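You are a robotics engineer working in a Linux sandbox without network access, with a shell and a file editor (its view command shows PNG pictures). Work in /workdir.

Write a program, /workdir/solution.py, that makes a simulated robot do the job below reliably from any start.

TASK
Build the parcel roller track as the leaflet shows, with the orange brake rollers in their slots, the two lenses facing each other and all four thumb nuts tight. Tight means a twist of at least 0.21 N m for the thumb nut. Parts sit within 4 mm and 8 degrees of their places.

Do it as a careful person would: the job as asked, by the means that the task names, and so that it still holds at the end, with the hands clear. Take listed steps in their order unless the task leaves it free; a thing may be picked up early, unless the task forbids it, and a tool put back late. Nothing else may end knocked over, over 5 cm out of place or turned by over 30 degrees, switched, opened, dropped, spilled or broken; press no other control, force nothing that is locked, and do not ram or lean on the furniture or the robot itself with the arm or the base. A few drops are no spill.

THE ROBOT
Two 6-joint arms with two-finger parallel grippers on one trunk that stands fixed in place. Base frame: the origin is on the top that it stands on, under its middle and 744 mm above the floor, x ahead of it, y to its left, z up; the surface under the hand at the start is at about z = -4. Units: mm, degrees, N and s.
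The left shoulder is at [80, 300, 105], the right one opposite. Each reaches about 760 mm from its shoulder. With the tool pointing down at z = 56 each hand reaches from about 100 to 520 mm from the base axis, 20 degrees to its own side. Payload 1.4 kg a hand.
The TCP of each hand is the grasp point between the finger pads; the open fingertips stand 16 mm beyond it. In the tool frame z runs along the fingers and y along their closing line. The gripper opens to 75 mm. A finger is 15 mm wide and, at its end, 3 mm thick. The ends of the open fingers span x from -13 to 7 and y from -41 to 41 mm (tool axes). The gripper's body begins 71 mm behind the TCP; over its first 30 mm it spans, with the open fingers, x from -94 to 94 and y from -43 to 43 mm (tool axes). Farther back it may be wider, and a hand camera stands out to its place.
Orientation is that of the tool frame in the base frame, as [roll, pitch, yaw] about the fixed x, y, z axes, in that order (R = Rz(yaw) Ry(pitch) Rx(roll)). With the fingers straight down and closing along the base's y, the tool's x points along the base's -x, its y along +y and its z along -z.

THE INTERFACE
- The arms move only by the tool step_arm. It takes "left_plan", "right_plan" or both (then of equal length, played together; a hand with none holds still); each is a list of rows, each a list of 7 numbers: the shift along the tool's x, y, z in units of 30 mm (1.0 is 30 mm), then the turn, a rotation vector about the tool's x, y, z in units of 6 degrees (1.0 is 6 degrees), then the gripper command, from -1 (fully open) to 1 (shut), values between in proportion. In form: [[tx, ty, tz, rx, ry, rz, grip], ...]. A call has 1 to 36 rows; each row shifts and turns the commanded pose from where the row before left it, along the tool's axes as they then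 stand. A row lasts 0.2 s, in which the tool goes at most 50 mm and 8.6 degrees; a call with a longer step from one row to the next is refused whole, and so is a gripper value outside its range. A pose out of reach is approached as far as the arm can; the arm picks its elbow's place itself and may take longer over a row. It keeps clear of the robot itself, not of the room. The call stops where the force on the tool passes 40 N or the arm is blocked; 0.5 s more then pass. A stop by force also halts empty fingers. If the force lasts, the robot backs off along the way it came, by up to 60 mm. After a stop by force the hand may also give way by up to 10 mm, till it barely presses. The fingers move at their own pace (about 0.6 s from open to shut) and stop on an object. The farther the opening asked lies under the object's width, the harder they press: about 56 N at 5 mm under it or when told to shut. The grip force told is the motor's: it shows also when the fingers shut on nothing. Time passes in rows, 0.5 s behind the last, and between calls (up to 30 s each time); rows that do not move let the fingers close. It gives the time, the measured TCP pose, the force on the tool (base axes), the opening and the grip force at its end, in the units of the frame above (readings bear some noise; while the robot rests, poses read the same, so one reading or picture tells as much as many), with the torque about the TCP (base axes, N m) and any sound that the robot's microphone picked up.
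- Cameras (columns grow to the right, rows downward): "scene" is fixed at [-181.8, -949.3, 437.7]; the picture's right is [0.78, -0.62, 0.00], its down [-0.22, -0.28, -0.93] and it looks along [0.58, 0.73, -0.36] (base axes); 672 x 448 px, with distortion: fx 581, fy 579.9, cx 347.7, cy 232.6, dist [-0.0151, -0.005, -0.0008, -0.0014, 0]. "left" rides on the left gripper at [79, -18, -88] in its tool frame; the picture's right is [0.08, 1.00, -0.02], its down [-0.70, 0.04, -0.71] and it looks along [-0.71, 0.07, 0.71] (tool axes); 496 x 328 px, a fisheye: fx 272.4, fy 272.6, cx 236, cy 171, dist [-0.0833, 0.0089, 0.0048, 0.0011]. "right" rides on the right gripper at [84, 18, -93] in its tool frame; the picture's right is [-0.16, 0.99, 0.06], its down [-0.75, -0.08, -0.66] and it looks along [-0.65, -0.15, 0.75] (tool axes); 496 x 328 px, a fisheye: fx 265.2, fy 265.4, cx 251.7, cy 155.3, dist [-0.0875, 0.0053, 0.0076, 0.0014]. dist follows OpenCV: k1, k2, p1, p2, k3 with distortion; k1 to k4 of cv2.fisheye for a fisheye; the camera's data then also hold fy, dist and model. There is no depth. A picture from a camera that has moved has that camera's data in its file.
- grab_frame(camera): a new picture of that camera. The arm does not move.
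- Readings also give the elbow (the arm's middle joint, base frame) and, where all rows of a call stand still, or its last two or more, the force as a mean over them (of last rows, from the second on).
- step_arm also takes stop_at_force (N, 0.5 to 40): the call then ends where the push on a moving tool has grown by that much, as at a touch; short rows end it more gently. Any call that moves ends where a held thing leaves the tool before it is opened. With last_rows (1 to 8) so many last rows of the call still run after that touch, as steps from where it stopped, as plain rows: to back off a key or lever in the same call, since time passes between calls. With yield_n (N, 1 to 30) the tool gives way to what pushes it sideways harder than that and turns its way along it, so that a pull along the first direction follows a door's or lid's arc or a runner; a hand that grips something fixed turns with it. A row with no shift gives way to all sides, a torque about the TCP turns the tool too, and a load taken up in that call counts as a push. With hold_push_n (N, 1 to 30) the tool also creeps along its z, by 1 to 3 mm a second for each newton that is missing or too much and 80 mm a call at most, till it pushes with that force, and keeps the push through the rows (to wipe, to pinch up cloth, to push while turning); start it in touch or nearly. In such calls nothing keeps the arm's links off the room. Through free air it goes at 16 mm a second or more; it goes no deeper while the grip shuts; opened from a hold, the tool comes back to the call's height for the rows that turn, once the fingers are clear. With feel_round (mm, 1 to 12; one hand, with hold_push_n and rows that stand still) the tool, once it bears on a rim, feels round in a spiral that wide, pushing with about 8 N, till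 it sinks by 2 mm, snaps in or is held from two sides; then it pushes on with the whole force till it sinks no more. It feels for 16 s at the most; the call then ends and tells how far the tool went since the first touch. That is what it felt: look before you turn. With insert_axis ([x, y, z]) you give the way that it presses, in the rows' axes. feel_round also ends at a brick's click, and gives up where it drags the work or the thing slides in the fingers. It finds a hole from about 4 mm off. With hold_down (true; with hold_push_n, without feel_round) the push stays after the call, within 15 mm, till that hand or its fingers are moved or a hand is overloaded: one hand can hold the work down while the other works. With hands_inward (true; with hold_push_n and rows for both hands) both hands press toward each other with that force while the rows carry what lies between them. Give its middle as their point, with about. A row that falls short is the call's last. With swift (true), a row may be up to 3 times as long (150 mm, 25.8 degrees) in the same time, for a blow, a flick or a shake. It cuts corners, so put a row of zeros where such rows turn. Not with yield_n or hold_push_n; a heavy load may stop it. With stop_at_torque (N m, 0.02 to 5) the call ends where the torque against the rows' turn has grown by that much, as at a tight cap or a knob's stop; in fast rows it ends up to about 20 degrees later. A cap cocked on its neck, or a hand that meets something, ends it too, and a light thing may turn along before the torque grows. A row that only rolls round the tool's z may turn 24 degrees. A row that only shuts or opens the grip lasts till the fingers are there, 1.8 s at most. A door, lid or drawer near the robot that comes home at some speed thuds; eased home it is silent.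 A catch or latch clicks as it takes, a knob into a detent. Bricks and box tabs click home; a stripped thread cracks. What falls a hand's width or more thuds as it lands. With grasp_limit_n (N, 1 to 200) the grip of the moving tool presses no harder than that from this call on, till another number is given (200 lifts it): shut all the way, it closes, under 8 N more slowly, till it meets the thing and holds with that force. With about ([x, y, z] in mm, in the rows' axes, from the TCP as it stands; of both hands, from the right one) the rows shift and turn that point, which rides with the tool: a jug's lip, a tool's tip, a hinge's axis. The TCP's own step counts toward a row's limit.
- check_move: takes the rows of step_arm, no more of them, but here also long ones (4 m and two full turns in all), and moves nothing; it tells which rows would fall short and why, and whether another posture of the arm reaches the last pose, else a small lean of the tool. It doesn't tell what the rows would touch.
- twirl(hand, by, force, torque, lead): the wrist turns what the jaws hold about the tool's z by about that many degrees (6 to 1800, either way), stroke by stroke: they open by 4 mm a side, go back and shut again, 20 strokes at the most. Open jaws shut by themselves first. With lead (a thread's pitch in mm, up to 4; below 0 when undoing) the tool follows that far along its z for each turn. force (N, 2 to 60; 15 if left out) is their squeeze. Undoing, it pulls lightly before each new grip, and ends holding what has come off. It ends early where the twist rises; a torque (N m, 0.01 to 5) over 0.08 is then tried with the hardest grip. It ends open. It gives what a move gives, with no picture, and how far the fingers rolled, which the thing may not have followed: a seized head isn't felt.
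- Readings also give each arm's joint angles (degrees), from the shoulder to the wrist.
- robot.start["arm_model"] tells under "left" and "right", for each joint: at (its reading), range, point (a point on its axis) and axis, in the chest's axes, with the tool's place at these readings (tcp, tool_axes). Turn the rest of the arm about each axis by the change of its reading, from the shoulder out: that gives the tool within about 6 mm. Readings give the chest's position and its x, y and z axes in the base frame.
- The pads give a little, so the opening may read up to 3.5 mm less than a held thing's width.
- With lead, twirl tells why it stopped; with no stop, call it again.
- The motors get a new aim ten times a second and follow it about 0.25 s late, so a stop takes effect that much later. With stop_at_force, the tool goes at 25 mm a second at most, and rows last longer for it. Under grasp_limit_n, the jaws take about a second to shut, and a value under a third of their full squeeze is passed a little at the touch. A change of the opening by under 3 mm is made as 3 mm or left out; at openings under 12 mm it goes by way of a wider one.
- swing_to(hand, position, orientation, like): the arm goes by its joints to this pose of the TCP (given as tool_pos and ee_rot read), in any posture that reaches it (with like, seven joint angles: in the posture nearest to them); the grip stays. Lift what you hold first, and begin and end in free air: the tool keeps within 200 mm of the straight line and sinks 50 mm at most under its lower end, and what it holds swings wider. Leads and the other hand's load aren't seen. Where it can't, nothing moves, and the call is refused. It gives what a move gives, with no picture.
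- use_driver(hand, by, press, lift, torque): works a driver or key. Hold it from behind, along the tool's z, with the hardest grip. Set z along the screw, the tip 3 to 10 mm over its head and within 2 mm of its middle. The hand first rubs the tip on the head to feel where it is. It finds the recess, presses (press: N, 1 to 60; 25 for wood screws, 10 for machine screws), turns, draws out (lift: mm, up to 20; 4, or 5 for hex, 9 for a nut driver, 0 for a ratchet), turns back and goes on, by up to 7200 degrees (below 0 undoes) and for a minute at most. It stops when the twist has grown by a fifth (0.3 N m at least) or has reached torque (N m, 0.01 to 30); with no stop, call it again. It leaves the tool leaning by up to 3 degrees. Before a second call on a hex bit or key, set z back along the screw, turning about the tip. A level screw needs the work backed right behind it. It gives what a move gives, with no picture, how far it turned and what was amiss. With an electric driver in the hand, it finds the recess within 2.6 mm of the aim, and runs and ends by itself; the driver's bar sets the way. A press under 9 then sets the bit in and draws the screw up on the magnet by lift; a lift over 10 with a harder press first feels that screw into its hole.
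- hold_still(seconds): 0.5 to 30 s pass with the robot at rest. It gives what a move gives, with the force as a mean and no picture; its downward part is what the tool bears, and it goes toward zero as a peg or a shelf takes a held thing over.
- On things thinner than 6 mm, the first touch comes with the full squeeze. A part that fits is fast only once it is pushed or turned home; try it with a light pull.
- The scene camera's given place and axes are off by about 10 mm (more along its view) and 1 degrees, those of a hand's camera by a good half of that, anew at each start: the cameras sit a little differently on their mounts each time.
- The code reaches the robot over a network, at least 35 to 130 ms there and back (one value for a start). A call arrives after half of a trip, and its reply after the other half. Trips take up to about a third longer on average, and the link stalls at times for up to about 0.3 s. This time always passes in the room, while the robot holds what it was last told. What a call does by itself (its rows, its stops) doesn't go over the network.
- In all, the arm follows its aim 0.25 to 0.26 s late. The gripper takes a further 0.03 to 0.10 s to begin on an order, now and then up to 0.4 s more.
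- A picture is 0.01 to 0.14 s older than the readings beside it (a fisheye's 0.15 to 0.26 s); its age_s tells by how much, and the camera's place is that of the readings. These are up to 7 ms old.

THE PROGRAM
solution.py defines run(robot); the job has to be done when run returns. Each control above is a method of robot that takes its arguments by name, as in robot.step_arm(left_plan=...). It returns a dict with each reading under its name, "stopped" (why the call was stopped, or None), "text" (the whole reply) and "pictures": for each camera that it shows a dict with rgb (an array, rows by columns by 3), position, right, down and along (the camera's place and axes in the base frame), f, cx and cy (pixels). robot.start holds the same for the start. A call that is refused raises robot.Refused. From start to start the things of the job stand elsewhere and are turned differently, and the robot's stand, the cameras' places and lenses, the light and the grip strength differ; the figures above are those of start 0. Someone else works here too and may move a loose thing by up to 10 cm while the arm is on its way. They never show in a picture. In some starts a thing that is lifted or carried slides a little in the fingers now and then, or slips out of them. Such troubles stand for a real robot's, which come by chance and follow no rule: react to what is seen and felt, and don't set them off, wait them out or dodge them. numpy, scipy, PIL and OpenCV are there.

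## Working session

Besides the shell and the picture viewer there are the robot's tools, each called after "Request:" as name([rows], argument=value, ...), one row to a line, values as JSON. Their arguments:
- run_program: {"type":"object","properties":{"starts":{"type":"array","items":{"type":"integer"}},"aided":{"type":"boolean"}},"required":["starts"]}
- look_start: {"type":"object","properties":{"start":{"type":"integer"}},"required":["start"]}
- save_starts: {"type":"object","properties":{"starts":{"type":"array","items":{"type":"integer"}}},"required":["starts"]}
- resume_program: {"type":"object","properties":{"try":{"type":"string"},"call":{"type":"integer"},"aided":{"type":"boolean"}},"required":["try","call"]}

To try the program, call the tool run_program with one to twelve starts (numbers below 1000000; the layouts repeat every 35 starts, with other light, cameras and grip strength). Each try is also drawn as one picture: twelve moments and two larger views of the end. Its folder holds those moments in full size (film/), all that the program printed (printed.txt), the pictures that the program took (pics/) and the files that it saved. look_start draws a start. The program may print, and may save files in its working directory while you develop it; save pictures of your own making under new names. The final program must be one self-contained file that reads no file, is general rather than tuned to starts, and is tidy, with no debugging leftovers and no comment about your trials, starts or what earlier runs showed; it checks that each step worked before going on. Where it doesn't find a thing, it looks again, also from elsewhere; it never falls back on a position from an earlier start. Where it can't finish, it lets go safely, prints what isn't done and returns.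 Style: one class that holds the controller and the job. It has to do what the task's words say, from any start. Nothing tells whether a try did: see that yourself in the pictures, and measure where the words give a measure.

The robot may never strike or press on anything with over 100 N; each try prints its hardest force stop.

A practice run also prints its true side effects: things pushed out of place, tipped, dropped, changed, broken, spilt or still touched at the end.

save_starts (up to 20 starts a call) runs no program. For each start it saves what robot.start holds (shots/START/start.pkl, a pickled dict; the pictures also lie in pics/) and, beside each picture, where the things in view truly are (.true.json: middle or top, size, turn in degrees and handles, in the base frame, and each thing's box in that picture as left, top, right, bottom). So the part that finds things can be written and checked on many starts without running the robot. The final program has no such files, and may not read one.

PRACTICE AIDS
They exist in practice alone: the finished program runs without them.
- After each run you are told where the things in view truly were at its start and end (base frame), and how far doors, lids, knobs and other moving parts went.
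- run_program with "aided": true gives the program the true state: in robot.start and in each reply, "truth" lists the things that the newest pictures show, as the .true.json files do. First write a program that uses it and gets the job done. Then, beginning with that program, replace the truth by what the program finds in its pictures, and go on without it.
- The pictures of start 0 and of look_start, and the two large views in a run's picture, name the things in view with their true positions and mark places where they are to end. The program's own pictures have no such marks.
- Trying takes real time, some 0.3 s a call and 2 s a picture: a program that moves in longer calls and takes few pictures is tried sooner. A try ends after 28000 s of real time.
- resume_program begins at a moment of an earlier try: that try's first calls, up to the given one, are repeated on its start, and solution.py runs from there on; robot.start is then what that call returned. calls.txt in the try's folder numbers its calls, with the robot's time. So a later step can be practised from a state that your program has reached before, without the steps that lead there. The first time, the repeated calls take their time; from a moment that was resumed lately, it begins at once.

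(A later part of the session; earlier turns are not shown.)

```bash
cd /workdir; cat src/30_motion.py src/70_job.py src/90_run.py; cat dev/common.py dev/full.py
```

```text
    # ---- Moving

    @staticmethod
    def tool_reading(reply, hand):
        return pose(reply[hand + "_tool_pos"], Rotation.from_euler("xyz", reply[hand + "_ee_rot"], degrees=True).as_matrix())

    def read(self, hand, tool):
        arm, joints = self.arm[hand], self.joints_for(hand, tool)
        moved = joints - arm.joints
        moved *= np.abs(moved) > 0.06
        arm.joints, arm.sag = joints, SAG * self.torques(hand, joints, WEIGHTS)
        arm.play = np.clip(arm.play + moved / PLAY, -1, 1)
        keep = np.exp(-np.abs(moved).max() / 25 - np.minimum(np.abs(moved) / 2, 0.15))
        self.loosen(arm.slack, SLACK * np.sqrt(1 - keep ** 2), keep)
        arm.fingers.mesh = finger_mesh(round(arm.width))

    def order(self, control, **arguments):
        reply = self.reply = getattr(self.robot, control)(**arguments)
        for hand, arm in self.arm.items():
            arm.width = reply[hand + "_width"]
            self.read(hand, self.tool_reading(reply, hand))
        return reply

    def anchor(self, hand, aim):
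        """Sets the commanded pose outright, since it creeps over many rows and is lost at a stop."""
        self.arm[hand].aim = aim
        with suppress(self.robot.Refused):
            self.order("swing_to", hand=hand, position=aim[:3, 3].tolist(),
                       orientation=Rotation.from_matrix(aim[:3, :3]).as_euler("xyz", degrees=True).tolist())

    def send(self, hand, commands, **options):
        """Commands joint angles one after the other. Tells whether the robot went through them all."""
        arm, rows = self.arm[hand], []
        for goal in self.links(hand, commands)[-1]:
            step = inverse(arm.aim) @ goal
            for left in range(int(max(np.linalg.norm(step[:3, 3]) / 49, np.linalg.norm(rotvec(step[:3, :3])) / 8.4)) + 1, 0, -1):
                step = inverse(arm.aim) @ goal
                step = np.append(step[:3, 3], rotvec(step[:3, :3])) / left
                arm.aim = arm.aim @ nudge(step)
                rows.append([*(step / np.repeat([30, 6], 3)).tolist(), arm.grip])
        for first in range(0, len(rows), 36):
            reply = self.order("step_arm", **{hand + "_plan": rows[first:first + 36]}, **options)
            if reply["stopped"] or "out of reach" in reply["text"]:
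                self.anchor(hand, self.tool_reading(reply, hand))
                return False
        return True

    def follow(self, hand, postures, rest=2, free=True, push=0.0, **options):
        """Goes through true joint angles. While a joint moves, its command runs ahead by what its friction takes.

        In free air it learns that friction. With a push (N) it bears down so hard on the way.
        """
        arm, last, commands = self.arm[hand], self.posture(hand), []
        before, shift = arm.joints, arm.joints - PLAY * arm.play + arm.sag - last
        load = [(6, FITS[arm.held.kind].weight * self.size ** 3, arm.held.local[:3, 3])] if arm.held else []
        way, travel = np.zeros(6), np.zeros(6)
        for joints in postures:
            moving = np.abs(joints - last) > 0.03
            way, travel = np.where(moving, np.sign(joints - last), way), travel + moving * np.abs(joints - last)
            last = np.where(moving, joints, last)
            own, borne = self.torques(hand, last, WEIGHTS), self.torques(hand, last, load)
            neutral = np.where(way, last + shift - SAG * own + PLAY * way, before) - GIVE * borne - 0.03 * own
            lead = way * (FRICTION + DRAG * np.abs(own + borne)) + (way < 0) * arm.trim[0] + (way > 0) * arm.trim[1]
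            commands.append(neutral + lead + GIVE * self.torques(hand, last, [(6, push, (0, 0, 10))]))
        went = self.send(hand, np.array(commands + commands[-1:] * rest + [neutral]), **options)
        arm.play = np.where(travel > 1.5, way, arm.play)
        if went and free:
            trust = np.where(np.abs(arm.joints - before) < 0.06, 0.8, 0.3) * [way < 0, way > 0]
            arm.trim = np.clip(arm.trim + trust * (last - self.posture(hand)), -0.9, 0.9)
        self.note("follow", hand=hand, way=way, travel=travel, lead=commands[-1] - arm.joints, q=arm.joints, err=postures[-1] - self.posture(hand), held=arm.held and arm.held.kind, free=free)  # DEV
        if arm.held and arm.width < FITS[arm.held.kind].width * self.size * 0.75 - 3.5:
            self.lose(arm.held)
        return went

    def miss(self, hand, goal, point):
        """How far a point of the tool has to shift, and the tool to turn, to reach a pose."""
        tool = self.tool(hand)
        return np.append(apply(goal, point) - apply(tool, point), rotvec(goal[:3, :3] @ tool[:3, :3].T))

    def steer(self, hand, goal, point, weights, free=True):
        """A small step toward a pose by as few joints as pays, since each joint that moves adds its jerk."""
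        tool, slopes = self.tool_frame(hand)
        slopes = weights[:, None] * (adjoint(pose(-apply(tool, point))) @ slopes[:, self.arm[hand].slack])
        miss, options = weights * self.miss(hand, goal, point), []
        for used in np.array(list(product((0, 1), repeat=6)))[1:]:
            step = np.linalg.lstsq(slopes * used, miss, rcond=1e-3)[0]
            options.append((np.square(miss - slopes @ step).sum() + np.square(slopes * used * JERK).sum(), step))
        step = min(options, key=lambda option: option[0])[1]
        return self.follow(hand, self.posture(hand) + np.outer([0.6, 1], step), free=free)

    def line(self, start, goal, step):
        shift, turn = goal[:3, 3] - start[:3, 3], rotvec(goal[:3, :3] @ start[:3, :3].T)
        count = int(max(np.linalg.norm(shift), 3 * np.linalg.norm(turn)) / step) + 2
        return np.array([pose(start[:3, 3] + share * shift, rot(share * turn) @ start[:3, :3])
                         for share in np.linspace(0, 1, count + 1)[1:]])

    def glide(self, hand, goal, step=8.0, **manner):
        """Moves the tool along a straight line, as far as the arm reaches."""
        postures = self.posture_for(hand, self.eased(hand, self.line(self.tool(hand), goal, step)))
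        postures = postures[np.cumsum(np.isnan(postures[:, 0])) == 0]
        return len(postures) > 0 and self.follow(hand, postures, **manner)

    # ---- Keeping clear

    @staticmethod
    def camera_points(mount):
        """Points round a hand's camera and along its stalk, in the tool's frame."""
        housing = apply(mount, box((-13, 13), (-13, 13), (-27, 0)))
        return np.vstack([housing, np.linspace(housing.mean(0), (-13, 0, -122), 5)])

    def hand_points(self, hand, opening=None):
        """Points all over the hand in the tool's frame: as it is, with what it holds, or empty and opened as given."""
        arm = self.arm[hand]
        sections = finger_sections(arm.width if opening is None else opening)
        points = [lattice(*zip(*spans), 45) for spans in HULL[6]]
        points.append(self.camera_points(arm.camera.local @ nudge(self.mean[arm.camera.delta])))
        sections = np.concatenate([sections, np.linspace(sections[:, :, 2], sections[:, :, 3], 5, axis=2)[:, :, 1:-1]], 2)
        points.append(np.linspace(sections[:, :-1], sections[:, 1:], 2, endpoint=False).reshape(-1, 3))
        if arm.held is not None and opening is None:
            shape = arm.held.mesh
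            points.append(apply(inverse(self.tool(hand)) @ self.where(arm.held), self.size * lattice(shape.low, shape.high, 36)))
        return np.vstack(points)

    def clearance(self, hand, postures, points=None, skip=(), resting=None, floor=True, limit=40.0):
        """How far the arm and its load stay from everything, for many postures. A resting arm is given a wide berth."""
        arm, points = self.arm[hand], self.hand_points(hand) if points is None else points
        frames = self.stand(hand) @ np.array(self.links(hand, postures))
        own = distance_to(arm.hull[1].mesh, apply(np.linalg.inv(frames[1]) @ frames[6], points)).min(1)
        points = np.hstack([apply(frames[6], points)]
                           + [apply(frames[link], lattice(*zip(*HULL[link][0]), 75)) for link in (2, 3)])
        gaps = np.minimum(points[..., 2] - (self.bench if floor else -np.inf), limit)
        for thing, frame in self.scenery(resting):
            if thing.parent == hand and thing is not arm.hull[-1] or thing in skip:
                continue
            shape, scale, berth = thing.mesh, self.scale_of(thing), 18 if resting and thing.parent == resting else 0
            bounds = apply(frame, box(*zip(shape.low * scale - berth, shape.high * scale + berth)))
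            near = ((points > bounds.min(0) - limit) & (points < bounds.max(0) + limit)).all(2)
            if near.any():
                gaps[near] = np.minimum(gaps[near], scale * distance_to(shape, apply(inverse(frame), points[near]) / scale) - berth)
        return np.minimum(gaps.min(1), own)

    def route(self, hand, goal):
        """A clear way to a posture: the direct one if it will do, else one that arches over or round."""
        start = self.posture(hand)
        share = np.linspace(0, 1, int(np.abs(goal - start).max() / 7) + 12)[:, None]
        ends = self.clearance(hand, np.array([start, goal]))
        limit = min(self.leeway(hand, start), self.leeway(hand, goal), 0) - 0.01
        for spread in (0, 0.25, 0.5, 0.8, 1.1, 1.5, 1.5, 2, 2, 2.5):
            detours = spread * self.random.normal([0, -12, -12, 0, 0, 0], [8, 10, 12, 12, 8, 10], (10 if spread else 1, 1, 6))
            paths = start + (goal - start) * share ** 2 * (3 - 2 * share) + detours * np.sin(np.pi * share)
            paths = paths[self.leeway(hand, paths).min(1) >= limit]
            if not len(paths):
                continue
            flat = paths.reshape(-1, 6)
            places = self.links(hand, flat)[-1][:, :3, 3].reshape(len(paths), -1, 3)
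            needs = [end - 1 + 0.2 * np.linalg.norm(places - places[:, [k]], axis=2) for k, end in zip((0, -1), ends)]
            clear = (self.clearance(hand, flat).reshape(len(paths), -1) >= np.minimum(np.minimum(*needs), 28)).all(1)
            if clear.any():
                return min(paths[clear], key=lambda path: np.abs(np.diff(path, axis=0)).sum())
        return None

    def travel(self, hand, goal, path=None):
        """Takes the arm to a posture through free air, gathering and losing speed gently."""
        path = self.route(hand, goal) if path is None else path
        if path is None:
            raise Trouble(f"no clear way for the {hand} arm")
        tools = self.links(hand, path)[-1]
        shifts = np.linalg.norm(np.diff(tools[:, :3, 3], axis=0), axis=1)
        turns = np.linalg.norm(rotvec(tools[1:, :3, :3] @ tools[:-1, :3, :3].transpose(0, 2, 1)), axis=1)
        rows = np.append(0, np.cumsum(np.maximum(shifts / 45, turns / 8) + 1e-6))
        marks = rows[-1] * (1 - np.cos(np.linspace(0, np.pi, int(1.6 * rows[-1]) + 4)[1:])) / 2
        if not self.follow(hand, np.column_stack([np.interp(marks, rows, joint) for joint in path.T]), rest=1):
            raise Trouble(f"the {hand} arm was stopped on its way")
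        self.anchor(hand, self.arm[hand].aim)

    def viewpoint(self, hand, target, distance, elevation, bearings):
        """A clear posture for seeing a point about as far off and as steeply as asked, and toward one of some bearings, if any."""
        count, mount = 4000, inverse(self.tool(hand)) @ self.where(self.arm[hand].camera)
        draws = self.random.normal(size=(count, 5)) * 1.3
        azimuths, rolls = self.random.uniform(-180, 180, (2, count))
        sights = Rotation.from_euler("zyz", np.column_stack([rolls, 90 + elevation + 14 * draws[:, 0], azimuths]), degrees=True)
        aside = Rotation.from_euler("xy", draws[:, 1:3] * (3, 8) - (15, 0), degrees=True)
        cameras = np.tile(np.eye(4), (count, 1, 1))
        cameras[:, :3, :3] = (sights * aside).as_matrix()
        cameras[:, :3, 3] = target - sights.apply((0, 0, 1)) * distance * np.exp(0.2 * draws[:, [3]])
        postures = self.posture_for(hand, cameras @ inverse(mount))
        costs = np.square(draws[:, :4]).sum(1) + np.abs(postures - self.posture(hand)).max(1) / 40
        if len(bearings):
            costs += (np.abs(wrap(azimuths[:, None] - bearings)).min(1) / 25) ** 2
        best = np.argsort(costs)[:min(250, np.isfinite(costs).sum())]
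        others = [(thing, frame) for thing, frame in self.scenery() if thing.parent != hand]
        for number in best[self.clearance(hand, postures[best]) >= 35] if len(best) else []:
            back = inverse(cameras[number])
            sight = apply(back, target)
            if self.cast([(thing, back @ frame) for thing, frame in others], unit(sight)[None]).depth[0] > np.linalg.norm(sight) - 45:
                return postures[number]
        return None

    # ---- The job

    def advance(self, step):
        """Does the next piece of work of one of the leaflet's steps."""
        seats = [seat for seat in step if not seat.done]
        kind = seats[0].kind
        seats = [seat for seat in seats if seat.kind == kind]
        for seat in seats:
            if seat.part:
                self.tighten(seat)
                return
        if len(self.loose(kind)) < len(seats):
            self.search_for(kind, len(seats) - len(self.loose(kind)))
        if not self.loose(kind):
            raise Trouble(f"no {kind} is seen")
        if kind in BLOCKS:
            self.face_lens(self.loose(kind)[0])
        move = self.next_move(seats)
        self.say("==", kind, move.hand, move.cost, move.grip[:3, 2], move.grip[:3, 3], self.where(move.part)[:2, 3], "to", move.seat.local[:2, 3], bool(move.seat.parent), "t", self.reply["t"])  # DEV
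        if kind == "nut" and self.ways(move.part, self.where(move.part), taking=True).costs.min() > 8 and self.rake(move.part):
            return
        if np.isinf(move.cost):
            self.lose(move.part, "couldn't be taken from where it lay")
        self.pick(move)
        if move.seat.parent:
            self.place(move)
        else:
            self.set_down(move)

    def free_hands(self):
        """Sets down whatever the hands hold, opens them and lifts them clear."""
        for hand, arm in self.arm.items():
            if part := arm.held:
                self.rise(hand, 45)
                for spot in islice(self.spots(part), 60):
                    moves = [Record(hand=hand, part=part, seat=spot, put=put, aside=np.eye(4)) for put in self.variants(part.kind)[0]]
                    costs = self.effort(hand, part, np.array([self.aim(move, 0) for move in moves]), 25, 8)
                    if costs.min() < 6:
                        self.set_down(moves[costs.argmin()])
                        if part.kind in UPRIGHTS:
                            break
                        self.lose(part, "was set down, to be sought afresh")
            elif self.tool(hand)[2, 3] < 110:
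                self.set_grip(hand, arm.width + 7)
                self.rise(hand, 50)

    def build(self):
        """Works through the leaflet. After a mishap it frees the hands and takes the work up again, as long as that gets on."""
        mishaps, most = 0, 0
        while mishaps < 12:
            try:
                if self.steps:
                    self.free_hands()
                else:
                    self.survey()
                for step in self.steps:
                    while not all(seat.done for seat in step):
                        self.checkpoint(step[0].kind)  # DEV
                        self.advance(step)
                return
            except (Trouble, self.robot.Refused) as trouble:
                self.say("TROUBLE", trouble)  # DEV
                print("Mishap:", trouble)
                done = sum(seat.done for seat in sum(self.steps, []))
                mishaps, most = 1 + mishaps * (done <= most), max(done, most)

    def finish(self):
        """Takes the hands away and tells what isn't done."""
        for action in (self.free_hands, lambda: self.rest("left"), lambda: self.rest("right")):
            with suppress(Trouble, self.robot.Refused):
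                action()
        undone = [seat.kind for seat in sum(self.steps, []) if not seat.done] if self.steps else ["everything"]
        print("Not done: " + ", ".join(undone) if undone else "The track is built.")


def run(robot):
    job = Job(robot)
    try:
        job.build()
    finally:
        job.finish()


import pickle, time, traceback, sys, os
np.set_printoptions(precision=2, suppress=True, linewidth=200)
KN = {'track base': 'base', 'slotted rail': 'rail', 'guide bar': 'bar', 'roller': 'roller', 'brake roller': 'brake', 'end stop': 'stop', 'light sensor': 'sensor', 'reflector': 'reflector', 'thumb nut': 'nut'}


OUT = [sys.stdout]


class Spy:
    def __init__(s, robot):
        s.r, s.start, s.Refused, s.log, s.truth = robot, robot.start, robot.Refused, [], robot.start.get('truth')

    def __getattr__(s, name):
        def f(**k):
            try: r = getattr(s.r, name)(**k)
            except s.Refused as e:
                s.log.append((name, k, str(e))); print(len(s.log), 'REFUSED', name, str(e)[:200]); raise
            s.log.append((name, k, {a: b for a, b in r.items() if a != 'pictures'})); s.truth = r.get('truth', s.truth); s.last = r
            extra = {a: b for a, b in r.items() if b is not None and not a.startswith(('left_', 'right_', 'chest')) and a not in ('t', 'text', 'pictures', 'truth') and 'allow a turn' not in a and 'stopped in' not in a}
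            if extra and name != 'grab_frame': print(len(s.log), 'EXTRA', name, str(extra)[:300], file=OUT[0], flush=True)
            return r
        return f


class Dev(Job):
    def __init__(self, robot):
        self.notes = []; self.out = open('say.txt', 'w') if hasattr(robot, 'step_arm') else sys.stdout; OUT[0] = self.out
        if 'CP' in globals(): self.robot = Spy(robot); self.reply = robot.start
        else: super().__init__(Spy(robot))

    def note(self, what, **k): self.notes.append(dict(what=what, call=len(self.robot.log), tag=getattr(self, 'tag', ''), **k))
    def say(self, *a): print(len(self.robot.log), *[round(x, 2) if isinstance(x, float) else x for x in a], file=self.out, flush=True)
    def checkpoint(self, name, **more):
        import types
        class P(pickle.Pickler):
            def reducer_override(s, o): return (types.SimpleNamespace, (), vars(o)) if isinstance(o, Record) else NotImplemented
        n = len(self.robot.log) + getattr(self, 'n0', 0)
        with open(f'cp_{n:04d}_{name}.pkl', 'wb') as f: P(f).dump(({k: v for k, v in vars(self).items() if k not in ('robot', 'out', 'notes', 'album', 'reply', 'trials')} | dict(n0=n), more))
    def restore(self, path):
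        class U(pickle.Unpickler):
            def find_class(s, m, n): return Record if n == 'SimpleNamespace' else super().find_class(m, n)
        st, more = U(open(path, 'rb') if isinstance(path, str) else path).load(); vars(self).update(st); return Record(**more)
    def report(self, *a): pass
    def show(self, what, m):
        (F, sl), bs = self.frame(m.part), self.frame(self.base)[1]
        M = np.array([adjoint(pose(-p))[:2] @ (sl - bs) for p in apply(F, self.ends(m.part))]); sd = np.sqrt(np.einsum('pij,jk,pik->p', M, self.cov, M))
        self.say(what, self.offsets(m).ravel().round(1), 'sd', sd.max().round(1), 'sh', np.array([m.part.share or 0, self.base.share or 0]), self.mean[m.part.delta].round(1), self.mean[self.arm[m.hand].bias][[0, 2, 4]].round(1), self.reply.get(m.hand + '_ft_force', ''))
    def snap(self, hand):
        s = super().snap(hand); self.note('snap', hand=hand, mean=self.mean.copy(), held=[a.held and [p is a.held for p in self.parts].index(True) for a in self.arm.values()], stance=[x[:3] for x in s.stance], widths=[a.width for a in self.arm.values()], parts=[(p.kind, 'base' if p.parent is self.base and p is not self.base else p.parent, p.local, p.delta) for p in self.parts]); return s
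    def look(self, hand, *a):
        s = super().look(hand, *a); self.notes[-1].update(after=self.mean.copy(), shares=[p.share for p in self.parts], points=[p.points for p in self.parts]); return s
    def save(self): pickle.dump(dict(log=self.robot.log, notes=self.notes, start={a: b for a, b in self.robot.start.items() if a != 'pictures'}), open('rec.pkl', 'wb'))


def run(robot):
    j = Dev(robot)
    try: main(j)
    except Exception: traceback.print_exc(file=sys.stdout)
    j.save()
def main(j):
    if 'CP' in globals(): j.restore(CP)
    t=time.time();j.build();j.finish();j.checkpoint('end');j.say('real',time.time()-t,'cpu',time.process_time())
```

```bash
cd /workdir; cat src/20_vision.py; cat exp/rp.py exp/t37.py exp/sh.py
```

```text
    # ---- Pictures

    @staticmethod
    def camera_pose(picture):
        axes = np.column_stack([picture["right"], picture["down"], picture["along"]])
        return pose(picture["position"], Rotation.from_matrix(axes).as_matrix())

    @staticmethod
    def lens_of(picture):
        angles = np.linspace(0, np.pi, 1000)
        powers = np.minimum(angles, 1.4)[:, None] ** np.array([2, 4, 6, 8])
        return Record(angles=angles, radii=angles * (1 + powers @ np.asarray(picture["dist"])[:4]),
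                      focal=np.array([picture["f"], picture["fy"]]), centre=np.array([picture["cx"], picture["cy"]]))

    @staticmethod
    def project(lens, points):
        """Pixels of points given in the camera's frame."""
        off_axis = np.hypot(points[..., 0], points[..., 1]) + 1e-9
        radius = np.interp(np.arctan2(off_axis, points[..., 2]), lens.angles, lens.radii)
        return lens.centre + lens.focal * points[..., :2] * (radius / off_axis)[..., None]

    @staticmethod
    def rays(lens, pixels):
        flat = (pixels - lens.centre) / lens.focal
        angle = np.interp(np.linalg.norm(flat, axis=-1), lens.radii, lens.angles)[..., None]
        return np.concatenate([unit(flat) * np.sin(angle), np.cos(angle)], -1)

    @staticmethod
    def sample(shot, layer, pixels):
        return cv2.remap(np.asarray(shot.layers[layer], np.float32), pixels.astype(np.float32), None, cv2.INTER_LINEAR)

    def develop(self, hand, picture):
        """Balances a picture's colours and maps how well each pixel fits each of the kit's colours."""
        raw = picture["rgb"].astype(np.float32)
        lens = self.lens_of(picture)
        rows, columns = np.indices(raw.shape[:2])
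        radius = np.hypot(columns - lens.centre[0], rows - lens.centre[1]).astype(int)
        ring = np.bincount(radius.ravel(), raw.mean(2).ravel()) / np.maximum(np.bincount(radius.ravel()), 1)
        valid = radius < np.flatnonzero(ring > 14).max() - 3
        valid[[0, -1]] = valid[:, [0, -1]] = False
        some = cv2.blur(raw, (3, 3))[valid][::23] + 1
        cast = np.median(some / some.mean(1, keepdims=True), 0)
        rgb = raw * (80 / cast / max(np.median(some.mean(1)), 25)).astype(np.float32)
        soft = cv2.GaussianBlur(rgb, (0, 0), 0.8)
        hue, saturation, value = cv2.split(cv2.cvtColor(soft, cv2.COLOR_RGB2HSV))
        chroma = saturation * value
        purity = chroma / (value + 12)
        vivid, tinted = np.clip((purity - 0.2) / 0.16, 0, 1), np.clip((purity - 0.08) / 0.1, 0, 1)
        light = np.log(soft.mean(2) + 10)
        relief = np.clip(light - cv2.medianBlur((36 * light).astype(np.uint8), 71) / np.float32(36), -0.7, 0.7) * (1 - vivid)
        layers = dict(rgb=rgb, valid=valid, vivid=vivid, light=light, chroma=chroma, bright=relief, dark=-relief)
        for tone, (middle, width) in HUES.items():
            fit = np.clip(2.5 - 2.5 * np.abs(wrap(hue - middle)) / width, 0, 1)
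            layers[tone] = vivid * fit * np.minimum(chroma / 70, 1)
            layers[tone, "tint"] = fit * (0.7 * tinted + 0.3 * vivid)
        return Record(hand=hand, lens=lens, shape=valid.shape, layers=layers, stance=self.stance())

    # ---- Fitting models to pictures

    def scenery(self, resting=None):
        """Everything that is known, each with its pose. One arm may be thought at rest."""
        things = [(part, self.where(part)) for part in self.parts]
        things += [(thing, pose([0, 0, self.bench])) for thing in self.furniture]
        for hand, arm in self.arm.items():
            posture = REST[hand] if hand == resting else self.posture(hand)
            frames = [*self.stand(hand) @ np.array(self.links(hand, posture)), pose(arm.foot)]
            things += [(arm.fingers, frames[6])] + [(body, frames[min(link, 6)]) for link, body in arm.hull.items()]
        return things

    def stage(self, shot):
        """Everything that may show in a picture, each with its pose in the camera's frame.

        A camera sees its own hand's load always the same way, and so always with the same error: the bias.
        """
        arm = self.arm[shot.hand]
        back = inverse(self.where(arm.camera))
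        return [(thing, back @ frame @ nudge(self.mean[arm.bias]) if thing is arm.held else back @ frame)
                for thing, frame in self.scenery() if thing is not arm.hull[7]]

    def cast(self, stage, rays):
        """What each ray from the camera meets first: its distance, the thing, the face and the face's tone and normal."""
        hits = Record(depth=np.full(len(rays), np.inf), thing=np.full(len(rays), -1), face=np.zeros(len(rays), int),
                      tone=np.full(len(rays), TONES.index("bench")), normal=np.zeros((len(rays), 3)))
        for number, (thing, frame) in enumerate(stage):
            shape, scale = thing.mesh, self.scale_of(thing)
            eye, local = -frame[:3, 3] @ frame[:3, :3] / scale, rays @ frame[:3, :3] + 1e-9
            low, high = (shape.low - eye) / local, (shape.high - eye) / local
            near = np.flatnonzero(np.maximum(np.minimum(low, high).max(1), 0) < np.maximum(low, high).min(1))
            if not len(near):
                continue
            rate = local[near] @ shape.planes[:, :3].T + 1e-12
            reach = -(shape.planes[:, :3] @ eye + shape.planes[:, 3]) / rate
            entries = np.where(rate < 0, reach, -np.inf)
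            entry = np.maximum.reduceat(entries, shape.starts, axis=1)
            leave = np.minimum.reduceat(np.where(rate > 0, reach, np.inf), shape.starts, axis=1)
            entry = np.where((entry < leave) & (entry > 0), entry, np.inf)
            depth, solid = entry.min(1), entry.argmin(1)
            first = depth * scale < hits.depth[near]
            face, near = np.where(shape.owners == solid[:, None], entries, -np.inf).argmax(1)[first], near[first]
            hits.depth[near], hits.thing[near], hits.face[near] = depth[first] * scale, number, face
            hits.tone[near], hits.normal[near] = shape.tones[face], shape.planes[face, :3] @ frame[:3, :3].T
        return hits

    def outline(self, shot, thing, stage):
        """Points on the edges of a thing that should show in a picture, with what should lie on either side."""
        number = [other is thing for other, _ in stage].index(True)
        frame, shape, scale, lens = stage[number][1], thing.mesh, self.scale_of(thing), shot.lens
        eye = -frame[:3, 3] @ frame[:3, :3] / scale
        heights = shape.planes[:, :3] @ eye + shape.planes[:, 3]
        facing = heights[shape.edges[:, 2:]] > 0
        chosen = (facing[:, 0] != facing[:, 1]) | (facing.all(1) & shape.sharp)
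        edges, crease = shape.edges[chosen], facing.all(1)[chosen]
        start, end = (apply(frame, shape.corners[edges[:, k]] * scale) for k in (0, 1))
        arcs = 2 * np.arcsin(np.linalg.norm(unit(start) - unit(end), axis=1) / 2) + 1e-9
        total = np.cumsum(arcs) * lens.focal[0]
        marks = np.arange(1, total[-1], np.clip(total[-1] / 350, 2.5, 5))
        which = np.searchsorted(total, marks)
        rest = (total[which] - marks) / lens.focal[0]
        pulls = np.sin([rest, arcs[which] - rest]) / np.linalg.norm([start[which], end[which]], axis=2)
        points = end[which] + (start - end)[which] * (pulls[0] / pulls.sum(0))[:, None]
        pixels = self.project(lens, points)
        shown = np.flatnonzero(self.sample(shot, "valid", pixels[None])[0] > 0.99) if len(pixels) else []
        if len(shown) < 8:
            return None
        which, points, pixels = which[shown], points[shown], pixels[shown]
        along = unit(self.project(lens, points + 0.1 * unit(end - start)[which]) - pixels)
        normals = along[:, ::-1] * (1, -1)
        count, depth = len(points), np.linalg.norm(points, axis=1)
        hits = self.cast(stage, np.vstack([self.rays(lens, pixels - 1.8 * normals), self.rays(lens, pixels + 1.8 * normals),
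                                           unit(points)]))
        depths, tones, faces = (array.reshape(3, count) for array in (hits.depth, hits.tone, hits.face))
        own = hits.thing.reshape(3, count) == number
        own &= shape.owners[np.where(own, faces, 0)] == shape.owners[edges[which, 2]]
        up = self.where(self.arm[shot.hand].camera)[2, :3]
        surface = np.where((hits.thing < 0)[:, None], up, hits.normal).reshape(3, count, 3)
        folded = (tones[0] == tones[1]) & ((surface[0] * surface[1]).sum(1) < CREASE)
        keep = (depths[2] > depth - 0.8) & (own | (depths > 0.95 * depth - 3))[:2].all(0) & own[:2].any(0)
        keep &= np.where(crease[which], folded & own[:2].all(0), (tones[0] != tones[1]) | folded)
        keep &= (tones[:2] != TONES.index("arm")).all(0)
        slants = heights[edges[which, 2:]] * scale / depth[:, None]  # at a grazing angle paint mirrors and loses its colour
        keep &= ~(((slants > 0.025) & (slants < 0.2)).any(1) & shape.sharp[chosen][which] & (shape.tones[edges[which, 2]] < len(HUES)))
        if keep.sum() < 8:
            return None
        shade = np.log(np.array([SHADES[tone] for tone in TONES])[tones] * (0.7 + 0.3 * surface @ up))
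        flip = ~own[0]
        sign = np.where(flip, -1, 1)
        return Record(frame=frame, points=points[keep], pixels=pixels[keep], normals=(normals * sign[:, None])[keep],
                      inner=np.where(flip, tones[1], tones[0])[keep], outer=np.where(flip, tones[0], tones[1])[keep],
                      contrast=((shade[0] - shade[1]) * sign)[keep], edges=edges[which][keep])

    def edge_scores(self, shot, line, pixels, gap):
        """How much the picture looks like the expected edges (rows) at trial places (columns), from 0 to 1."""
        inside, outside = pixels - gap * line.normals[:, None], pixels + gap * line.normals[:, None]
        step = self.sample(shot, "light", inside) - self.sample(shot, "light", outside)
        trust = np.clip(line.contrast / 0.6, -1, 1)[:, None]
        step = np.maximum(step * np.minimum(1, 1 + trust), -step * np.minimum(1, 1 - trust))
        scores = np.maximum(step ** 2 / (step ** 2 + 0.02), 0.7 * self.sample(shot, "vivid", outside))
        scores *= 1 - self.sample(shot, "vivid", inside)
        for tone, name in enumerate(HUES):
            rows = np.flatnonzero(line.inner == tone)
            if len(rows):
                within, beyond = (self.sample(shot, (name, "tint"), at[rows]) for at in (inside, outside))
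                strong, weak = (self.sample(shot, "chroma", at[rows]) for at in (inside, outside))
                change = step[rows] ** 2 + (0.4 * np.log((strong + 8) / (weak + 8))) ** 2
                fold = within * beyond * change / (change + 0.02)
                beyond *= np.clip(3 * weak / (strong + 1) - 1.3, 0, 1)
                scores[rows] = np.where((line.outer[rows] == tone)[:, None], fold, within * (1 - beyond))
        return scores * (self.sample(shot, "valid", outside) > 0.99)

    def pixel_slopes(self, shot, thing, line):
        """How each outline point moves in the picture with the thing's shift, turn (camera's axes) and size."""
        lever = line.points - line.frame[:3, 3]
        moves = np.concatenate([np.broadcast_to(np.eye(3), (len(lever), 3, 3)),
                                np.radians(np.cross(np.eye(3), line.points[:, None])),
                                lever[:, None] / self.size], 1)
        return (self.project(shot.lens, line.points[:, None] + 1e-3 * moves) - line.pixels[:, None]) / 1e-3

    def seen_slopes(self, shot, thing):
        """How the thing's shift, turn and size as the camera sees them follow from the unknowns."""
        arm = self.arm[shot.hand]
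        (camera, camera_slopes), (frame, slopes) = self.frame(arm.camera), self.frame(thing)
        slopes[:, arm.bias] = adjoint(frame) * (thing is arm.held)
        return np.vstack([adjoint(inverse(camera)) @ (slopes - camera_slopes), np.eye(1, len(self.mean))])

    def search(self, shot, line, slopes, root):
        """The likeliest of many trial poses, in units of the present doubt."""
        rows = np.unique(np.linspace(0, len(slopes) - 1, 130).astype(int))
        few = Record(**{name: getattr(line, name)[rows] for name in ("pixels", "normals", "inner", "outer", "contrast")})
        moves = np.einsum("nkc,kj->njc", slopes[rows], root)
        across = np.einsum("njc,nc->nj", moves, few.normals)
        spreads, ways = np.linalg.eigh(across.T @ across / len(rows))
        spreads = np.sqrt(np.maximum(spreads, 1e-9))
        trials = self.random.normal(size=(int(np.clip(150 * spreads[-1], 200, 1500)), 7)) * np.minimum(spreads, 1.3) @ ways.T
        trials[0] = 0
        for gap in np.clip(spreads[-1] * np.array([0.5, 0.3, 0.15, 0]), 2, 5):
            scores = self.edge_scores(shot, few, few.pixels[:, None] + trials @ moves, gap).mean(0)
            best = trials[np.argsort(0.004 * (trials ** 2).sum(1) - scores)[:15]]
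            jitter = self.random.normal(size=(240, 7)) * np.minimum(0.4 * gap / spreads, 0.4) @ ways.T
            trials = np.vstack([best, np.repeat(best, 16, 0) + jitter])
        return best[0]

    def edges_near(self, shot, line):
        """The picture's edges across each outline point: their offsets in pixels and how well they fit."""
        offsets = np.arange(-6, 6.1, 0.5)
        places = line.pixels[:, None] + offsets[:, None] * line.normals[:, None]
        along = line.normals[:, None, ::-1] * (1, -1)
        profile = sum(self.sample(shot, "rgb", places + shift * along) for shift in (-1, 0, 1)) / 3
        slope = np.linalg.norm(profile[:, 4:] + profile[:, 3:-1] - profile[:, 1:-3] - profile[:, :-4], axis=2)
        before, here, after = slope[:, :-2], slope[:, 1:-1], slope[:, 2:]
        peak = (here > before) & (here >= after)
        found = offsets[3:-3] + 0.25 * peak * (after - before) / np.maximum(2 * here - before - after, 1e-6)
        strongest = cv2.dilate(here, np.ones((1, 11), np.uint8)) + 1e-6
        return found, self.edge_scores(shot, line, places[:, 3:-3], 2.0) * peak * (here / strongest) ** 2

    def match(self, shot, thing, need=0.3):
        """Fits one thing to a picture and updates the estimate. Returns the share of its outline that was found."""
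        before = self.mean.copy()
        line = self.outline(shot, thing, self.stage(shot))
        if line is None:
            return None
        seen = self.seen_slopes(shot, thing)
        values, ways = np.linalg.eigh(seen @ self.cov @ seen.T)
        values = np.sqrt(np.maximum(values, 1e-12))
        root, gain = ways * values, self.cov @ seen.T @ (ways / values)
        slopes = self.pixel_slopes(shot, thing, line)
        guess, moved = np.zeros(10), 0.0
        if np.linalg.norm(np.einsum("nkc,nc->nk", slopes, line.normals) @ root, axis=1).mean() > 1.2:
            guess[:7], moved = self.search(shot, line, slopes, root), np.inf
        for _ in range(3):
            if moved:
                self.mean = before + gain @ guess[:7]
                line = self.outline(shot, thing, self.stage(shot))
                if line is None:
                    self.mean = before
                    return None
                slopes = self.pixel_slopes(shot, thing, line)
            # The last three columns stand for blur that fattens or shifts the whole outline.
            rim = (line.inner != line.outer) * np.sign(line.contrast)
            design = np.column_stack([np.einsum("nkc,nc->nk", slopes, line.normals) @ root, 0.3 * rim, 0.15 * line.normals])
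            found, fits = self.edges_near(shot, line)
            start = design[:, :7] @ guess[:7]
            found = found + start[:, None]
            noise = 0.6 ** 2 * max(1, len(found) / 70)
            for width in (2.5, 1.8, 1.3, 1.0, 0.8, 0.7, 0.7):
                votes = fits * np.exp(-0.5 * ((found - (design @ guess)[:, None]) / width) ** 2)
                support = votes.sum(1)
                weights = support ** 2 / (support ** 2 + 0.1) / noise
                information = design.T @ (design * weights[:, None]) + np.eye(10)
                guess = np.linalg.solve(information, design.T @ (weights * (votes * found).sum(1) / (support + 1e-9)))
            moved = np.abs(design[:, :7] @ guess[:7] - start).mean()
            if moved < 1.0:
                break
        share, thing.points = float(np.minimum(support * 1.5, 1).mean()), len(support)
        self.report(shot, thing, line, share, guess, support)  # DEV
        if share < need or guess[:7] @ guess[:7] > 45:
            self.mean = before
            return 0.0
        self.mean = before + gain @ guess[:7]
        self.cov = self.cov - gain @ (np.eye(7) - np.linalg.inv(information)[:7, :7]) @ gain.T
        self.cov = (self.cov + self.cov.T) / 2
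        if thing.kind in BLOCKS and share > 0.5:
            self.weigh_sides(shot, thing)
        return share

    def weigh_sides(self, shot, block):
        """Gathers evidence on which side of the sensor or the reflector bears the lens: there it lacks the body's colour."""
        stage, frame = self.stage(shot), inverse(self.where(self.arm[shot.hand].camera)) @ self.where(block)
        for side in range(4):
            face = frame @ pose(turn=rot([0, 0, 90 * side]))
            points = apply(face, self.size * box([12], (-2.5, 2.5), (KIT.lens_z - 2, KIT.lens_z + 2, 14, 20)))
            pixels, depths = self.project(shot.lens, points)[None], np.linalg.norm(points, axis=1)
            breadth = -unit(points[0]) @ face[:3, 0] * 2 * KIT.lens_r * shot.lens.focal[0] / depths[0]
            if self.sample(shot, "valid", pixels).min() > 0.99 and (self.cast(stage, unit(points)).depth > depths - 4).all():
                lens, body = self.sample(shot, "chroma", pixels).reshape(2, 2, 2).mean((0, 2))
                block.sides[side] += np.clip(breadth / 5 - 0.8, 0, 2) * np.clip(2.6 - 4 * lens / (body + 1), -1, 1)

    def snap(self, hand):
        picture = self.robot.grab_frame(camera=hand)["pictures"][hand]
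        self.read(hand, self.camera_pose(picture) @ inverse(self.arm[hand].camera.local))
        return self.develop(hand, picture)

    def rematch(self, shot, thing, amounts):
        """Fits a thing as if it had moved by each of some amounts. The farther off, the better it has to fit to be believed."""
        start, trials = (self.mean, self.cov), []
        corners = np.clip(box(*zip(thing.mesh.low, thing.mesh.high)), -50, 50)
        before = apply(self.where(thing), corners)
        for number, amount in enumerate(amounts):
            self.mean, self.cov = (array.copy() for array in start)
            self.doubt(thing, amount)
            share = self.match(shot, thing, need=0.4 if number else 0.3)
            moved = np.linalg.norm(apply(self.where(thing), corners) - before, axis=1).max()
            trials.append(((share or 0) - (number > 0) * min(0.07 + 0.012 * moved, 0.2), share, self.mean, self.cov))
            if share is None or share > 0.85:
                break
        _, share, self.mean, self.cov = max(trials, key=lambda trial: trial[0])
        return share

    def look(self, hand, focus=None):
        """Takes a picture and fits all that is near to it. The hand's load and a part in focus may have moved a little."""
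        shot = self.snap(hand)
        eye = self.where(self.arm[hand].camera)[:3, 3]
        for thing in sorted(self.parts, key=lambda thing: CLEAREST_FIRST.index(thing.kind)):
            if thing.parent == hand or thing is focus:
                thing.share = self.rematch(shot, thing, (0.25 * (thing.parent == hand), 2.5, 6))
            else:
                thing.share = self.match(shot, thing) if np.linalg.norm(self.where(thing)[:3, 3] - eye) < 450 else None
        return shot
# open-loop replay of the estimator over one carried part: episodes(run) / replay(run, call0)
exec(open('exp/ov.py').read())
import re
def episodes(run):
    L=open(f'runs/{run}/say.txt').read().splitlines();E=[]
    for l in L:
        w=l.split()
        if len(w)>2 and w[1]=='==':
            B=re.findall(r'\[([^\]]*)\]',l);E.append(Record(run=run,call=int(w[0]),kind=w[2],hand=w[3],shut=None,end=None,at=np.array(B[2].split(),float) if len(B)>2 else None))
        elif E and w[1]=='width': E[-1].shut=int(w[0])
        elif E and E[-1].end is None and w[1] in('after','TROUBLE'): E[-1].end=int(w[0])-3
    return [e for e in E if e.shut and e.end and glob.glob(f'runs/{run}/cp_{e.call:04d}_*.pkl')]
RUNS={}
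def replay(e,hook=None,most=90):
    R=RUNS.get(e.run) or RUNS.setdefault(e.run,Run(e.run));j=R.j
    j.restore(glob.glob(f'runs/{e.run}/cp_{e.call:04d}_*.pkl')[0]);j.meshes={k:mesh(v) for k,v in kit_solids().items()}
    for p in j.parts: p.mesh=j.meshes[p.kind]
    part=min(j.loose(e.kind),key=lambda p:np.linalg.norm(j.where(p)[:2,3]-e.at));pics={n['call']:R.pics[k-len(R.snaps)] for k,n in enumerate(R.snaps)}
    for c in range(e.call+1,min(e.end,e.shut+most)+1):
        name,a,r=R.r['log'][c-1];j.call=c
        if name=='grab_frame':
            h=a['camera'];j.robot.grab_frame=lambda camera:dict(pictures={h:load_pic(pics[c])})
            if not(hook and c>e.shut and hook(j,h,part)): j.last=Job.look(j,h,part if c<e.shut else None)
            yield c,h,j,part
        elif isinstance(r,dict):
            for h,arm in j.arm.items(): arm.width=r[h+'_width'];j.read(h,j.tool_reading(r,h))
            if c==e.shut:
                G=j.grips(e.kind)[0];T=j.where(part)@j.variants(e.kind,True)[0][:,None]@G;d=np.linalg.norm((T-j.tool(e.hand))[...,:3,:3],axis=(2,3))
                j.take_over(Record(part=part,hand=e.hand,grip=G[np.unravel_index(d.argmin(),d.shape)[1]]))
exec(open('exp/rp.py').read())
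def g(run):
    out=run[-3:]
    for e in [e for e in episodes(run) if e.kind=='bar'][:2]:
        for c,h,j,p in replay(e,most=22): pass
        v=adjoint(pose(-PADS)@p.local)@j.mean[p.delta];out+=f" | {e.hand[0]} {v.round(1)}"
    return out
print('\n'.join(par(g,['025_start125','025_start128','025_start122','031_start133','031_start135','031_start130','031_start139'])))
# compact show lines: sh.py run a-b
import sys,re,numpy as np
a,b=map(int,sys.argv[2].split('-'));o=''
for l in open(f'runs/{sys.argv[1]}/say.txt'):
    w=l.split()
    if len(w)>1 and w[0].isdigit() and a<=int(w[0])<=b:
        if ' sd ' in l:
            B=[np.array(x.split(),float) for x in re.findall(r'\[([^\]]*)\]',l)[:4]];v=B[0].reshape(2,3)
            if w[1]=='near': o+=f"\n{w[0]} d={B[2][[0,1,2,3,4]]} sh={B[1]}"
            else: o+=f" {w[1][:4]}({' '.join(f'{x:.1f}' for x in (v.ravel() if len(sys.argv)>3 else v.mean(0)))})"
        elif w[1] in('==','after','TROUBLE'): o+='\n'+l[:120].strip()
print(re.sub(' +',' ',o))
```

```bash
cd /workdir; cat exp/sum.py; for s in 130 131 133 134 135 136 137 138 139; do echo -n "$s: "; awk '/== nut/{k=1} /== (bar|rail|roller|brake|sensor|reflector|stop)/{k=0} k&&/ after /{printf "%s@%s ", $3,$1} k&&/TROUBLE/{printf "T "}' runs/031_start$s/say.txt; echo; done; python3 exp/sh.py 031_start131 522-1000 | cut -c1-260
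```

```text
# per-run digest of say.txt: kind[hand] seconds, attempts, jumps of the held part
import sys,re,glob,numpy as np
for d in sorted(sum((glob.glob(f'runs/{a}*') for a in sys.argv[1:]),[])):
    L=open(d+'/say.txt').read().splitlines();out=[];last=None;t0=None
    if len(L)<3: continue
    for l in L:
        w=l.split()
        if len(w)<2: continue
        if w[1]=='==' and w[2]!='strokes':
            t=float(w[-1]);out.append(f'{w[2][:3]}');last=None
        elif w[1]=='after':
            if w[2]!='0': out[-1]+=f'*{w[2]}@{w[0]}'
        elif w[1]=='TROUBLE':
            m=f"!{' '.join(w[2:])[4:34]}"
            if not out or m not in out[-1]: out.append(f'{w[0]}{m}!')
        elif w[1] in('inspect','BASE'): out[-1]+=f'({w[1]}@{w[0]})'
        elif w[1]=='held' or ' sd ' in l:
            B=re.findall(r'\[([^\]]*)\]',l);v=np.array(B[0 if w[1]=='held' else 2].split(),float)
            dv=v-(0 if last is None else last);last=v
            if np.abs(dv).max()>2.5: out[-1]+=f"<{w[0]}{w[1]} {' '.join(f'{x:.0f}' for x in dv[[0,1,2,4]]+0.0).replace('-0','0')}>"
    print(d[5:],' '.join(out)[:1500],L[-1][:40]);print()
130: 1@603 0@719 0@854 0@990 
131: T T 0@722 5@911 T 0@1048 5@1231 
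133: 0@636 0@780 0@907 3@1086 
134: 0@565 0@735 0@877 0@1036 
135: 2@1060 0@1213 0@1370 0@1514 
136: 0@585 0@747 4@952 0@1133 
137: 0@581 3@737 0@861 0@981 
138: 0@542 3@714 T 1@875 0@1014 
139: 2@580 0@767 0@923 0@1071 

522 after 0 0.93 [ 0.24 -0.17 0.65 -0.94 -0.09 0.11] base [ 33.89 -44.55 0. 0. 0. 3.22]
522 == nut left 1.36 [ 0.1 0. -0.99] [-0.94 0. 19.11] [470.05 443.67] to [-156. -69.] True t 915.2 hove(-2.4 0.1 44.5)
541 d=[-0.1 -0.2 -0.5 -0.2 0.1] sh=[0.71 0.42] set(-0.3 0.0 19.7) in(1.1 0.9 13.9) sunk(1.3 0.9 14.1) sunk(1.7 0.3 13.6)
551 d=[ 0.1 -0.2 -0.7 -0.1 -0.1] sh=[0.7 0.43] set(0.1 -0.2 18.9) in(-1.6 1.8 13.9) sunk(-1.5 1.5 13.9) sunk(-1.3 1.4 13.8)
565 d=[ 0.2 -0.2 -0.7 -0. -0.2] sh=[0.67 0.42] watc(-0.6 -3.0 24.2) set(-1.1 -1.8 18.2) in(-1.3 -1.1 13.5) sunk(-0.6 -1.8 13.6) sunk(-0.9 -1.4 13.6)
582 d=[ 0. -0.2 -0.6 -0.2 -0.1] sh=[0.72 0.43] set(0.1 1.5 18.7) in(-2.5 4.6 13.6) sunk(-1.9 4.5 13.6) sunk(-2.0 4.4 13.8)
594 d=[-0.1 -0.3 -0.5 -0.3 -0.2] sh=[0.69 0.44] set(1.9 0.4 17.4) in(1.9 0.9 13.7) sunk(2.3 1.5 13.7) sunk(2.8 0.6 13.5)
606 d=[ 0.1 -0.2 -0.7 -0.3 -0.2] sh=[0.73 0.42] watc(-0.3 0.1 26.1) set(-1.6 1.1 18.6) in(-2.7 2.7 13.8) sunk(-1.4 1.8 13.3) sunk(-0.8 1.6 13.2)
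627 d=[ 0.3 -0.2 -0.8 -0.2 -0.5] sh=[0.72 0.42] set(-0.3 -0.3 19.0) in(-2.7 1.6 13.6) sunk(-2.8 1.2 13.6) sunk(-2.5 0.9 13.3)
640 d=[ 0.4 -0.2 -0.9 -0.1 -0.6] sh=[0.71 0.44] set(2.0 0.4 18.8) in(1.6 0.6 13.6) sunk(1.3 0.7 13.7) sunk(1.6 0.0 13.4)
653 d=[-0.4 -0.3 -0.7 -0.2 -0.3] sh=[0.72 0.44] watc(-0.2 2.0 26.1) set(-0.8 1.5 18.9) in(-3.3 4.5 13.6) sunk(-2.9 4.9 13.9) sunk(-2.8 4.7 14.1)
672 TROUBLE the nut doesn't go in
684 TROUBLE the nut was set down, to be sought afresh
695 == nut left 2.28 [ 0.1 0. -0.99] [-0.94 0. 19.1 ] [357.82 225.5 ] to [-156. 69.] True t 1149.0 hove(-1.9 -0.6 42.9)
710 d=[ 0.1 -0.1 -0.1 -0.1 0.5] sh=[0.71 0.46] set(0.2 0.2 19.1) in(0.0 -0.6 13.1) sunk(-0.4 -0.5 8.8) down(-0.1 -0.6 6.5)
722 after 0 0.76 [-0.34 -0.09 0.26 -0.4 0.28 0.33] base [ 34.28 -44.31 0. 0. 0. 3. ]
722 == strokes left [ 0. 0. -1.] [-190. -420.]
818 == nut right 2.38 [ 0.1 0. -0.99] [-0.94 0. 19.1 ] [ 440.99 -520.35] to [156. 69.] True t 1433.9 hove(0.9 2.0 43.0)
836 d=[0.1 0.1 0.2 0.1 0.4] sh=[0.85 0.55] set(0.1 -0.1 16.5) in(0.2 -0.4 13.1) sunk(-0.3 0.2 12.6) sunk(-0.2 0.2 12.5)
845 d=[-0.1 0.1 0.4 -0.1 0.7] sh=[0.74 0.52] set(-0.1 -0.1 16.2) in(-0.1 0.1 12.9) sunk(-0.9 -0.5 12.6) sunk(-0.8 -0.5 12.6)
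856 d=[-0.3 0.2 0.5 0. 0.6] sh=[0.84 0.53] watc(-0.3 -0.2 22.8) set(0.3 0.6 18.9) in(0.1 0.2 13.0) sunk(-1.2 0.1 12.8) sunk(-0.9 0.3 12.7)
871 d=[-0. 0.1 0.4 0. 0.5] sh=[0.83 0.52] set(-0.2 0.0 16.5) in(-0.3 0.0 13.1) sunk(-0.5 -0.3 12.7) sunk(-0.7 -0.3 13.0)
883 d=[-0.1 0.2 0.5 0.1 0.4] sh=[0.79 0.54] set(-0.4 -0.3 17.3) in(-0.2 -0.4 13.6) sunk(-0.6 0.1 13.1) sunk(-0.4 -0.1 13.1)
895 d=[-0.1 0.2 0.5 -0. 0.5] sh=[0.89 0.55] watc(1.6 -0.8 22.1) set(2.2 0.6 18.0) in(1.9 0.4 12.9) sunk(0.4 1.8 8.9) down(-0.2 1.8 6.2)
911 after 5 0.69 [-1.35 -0.03 0.06 0.3 -0.73 0.07] base [ 34.69 -42.88 0. 0. 0. 2.89]
911 == strokes right [ 0. 0. -1.] [-140. -370.]
911 TROUBLE no clear way for the left arm
911 == strokes right [ 0. 0. -1.] [-140. -370.]
```

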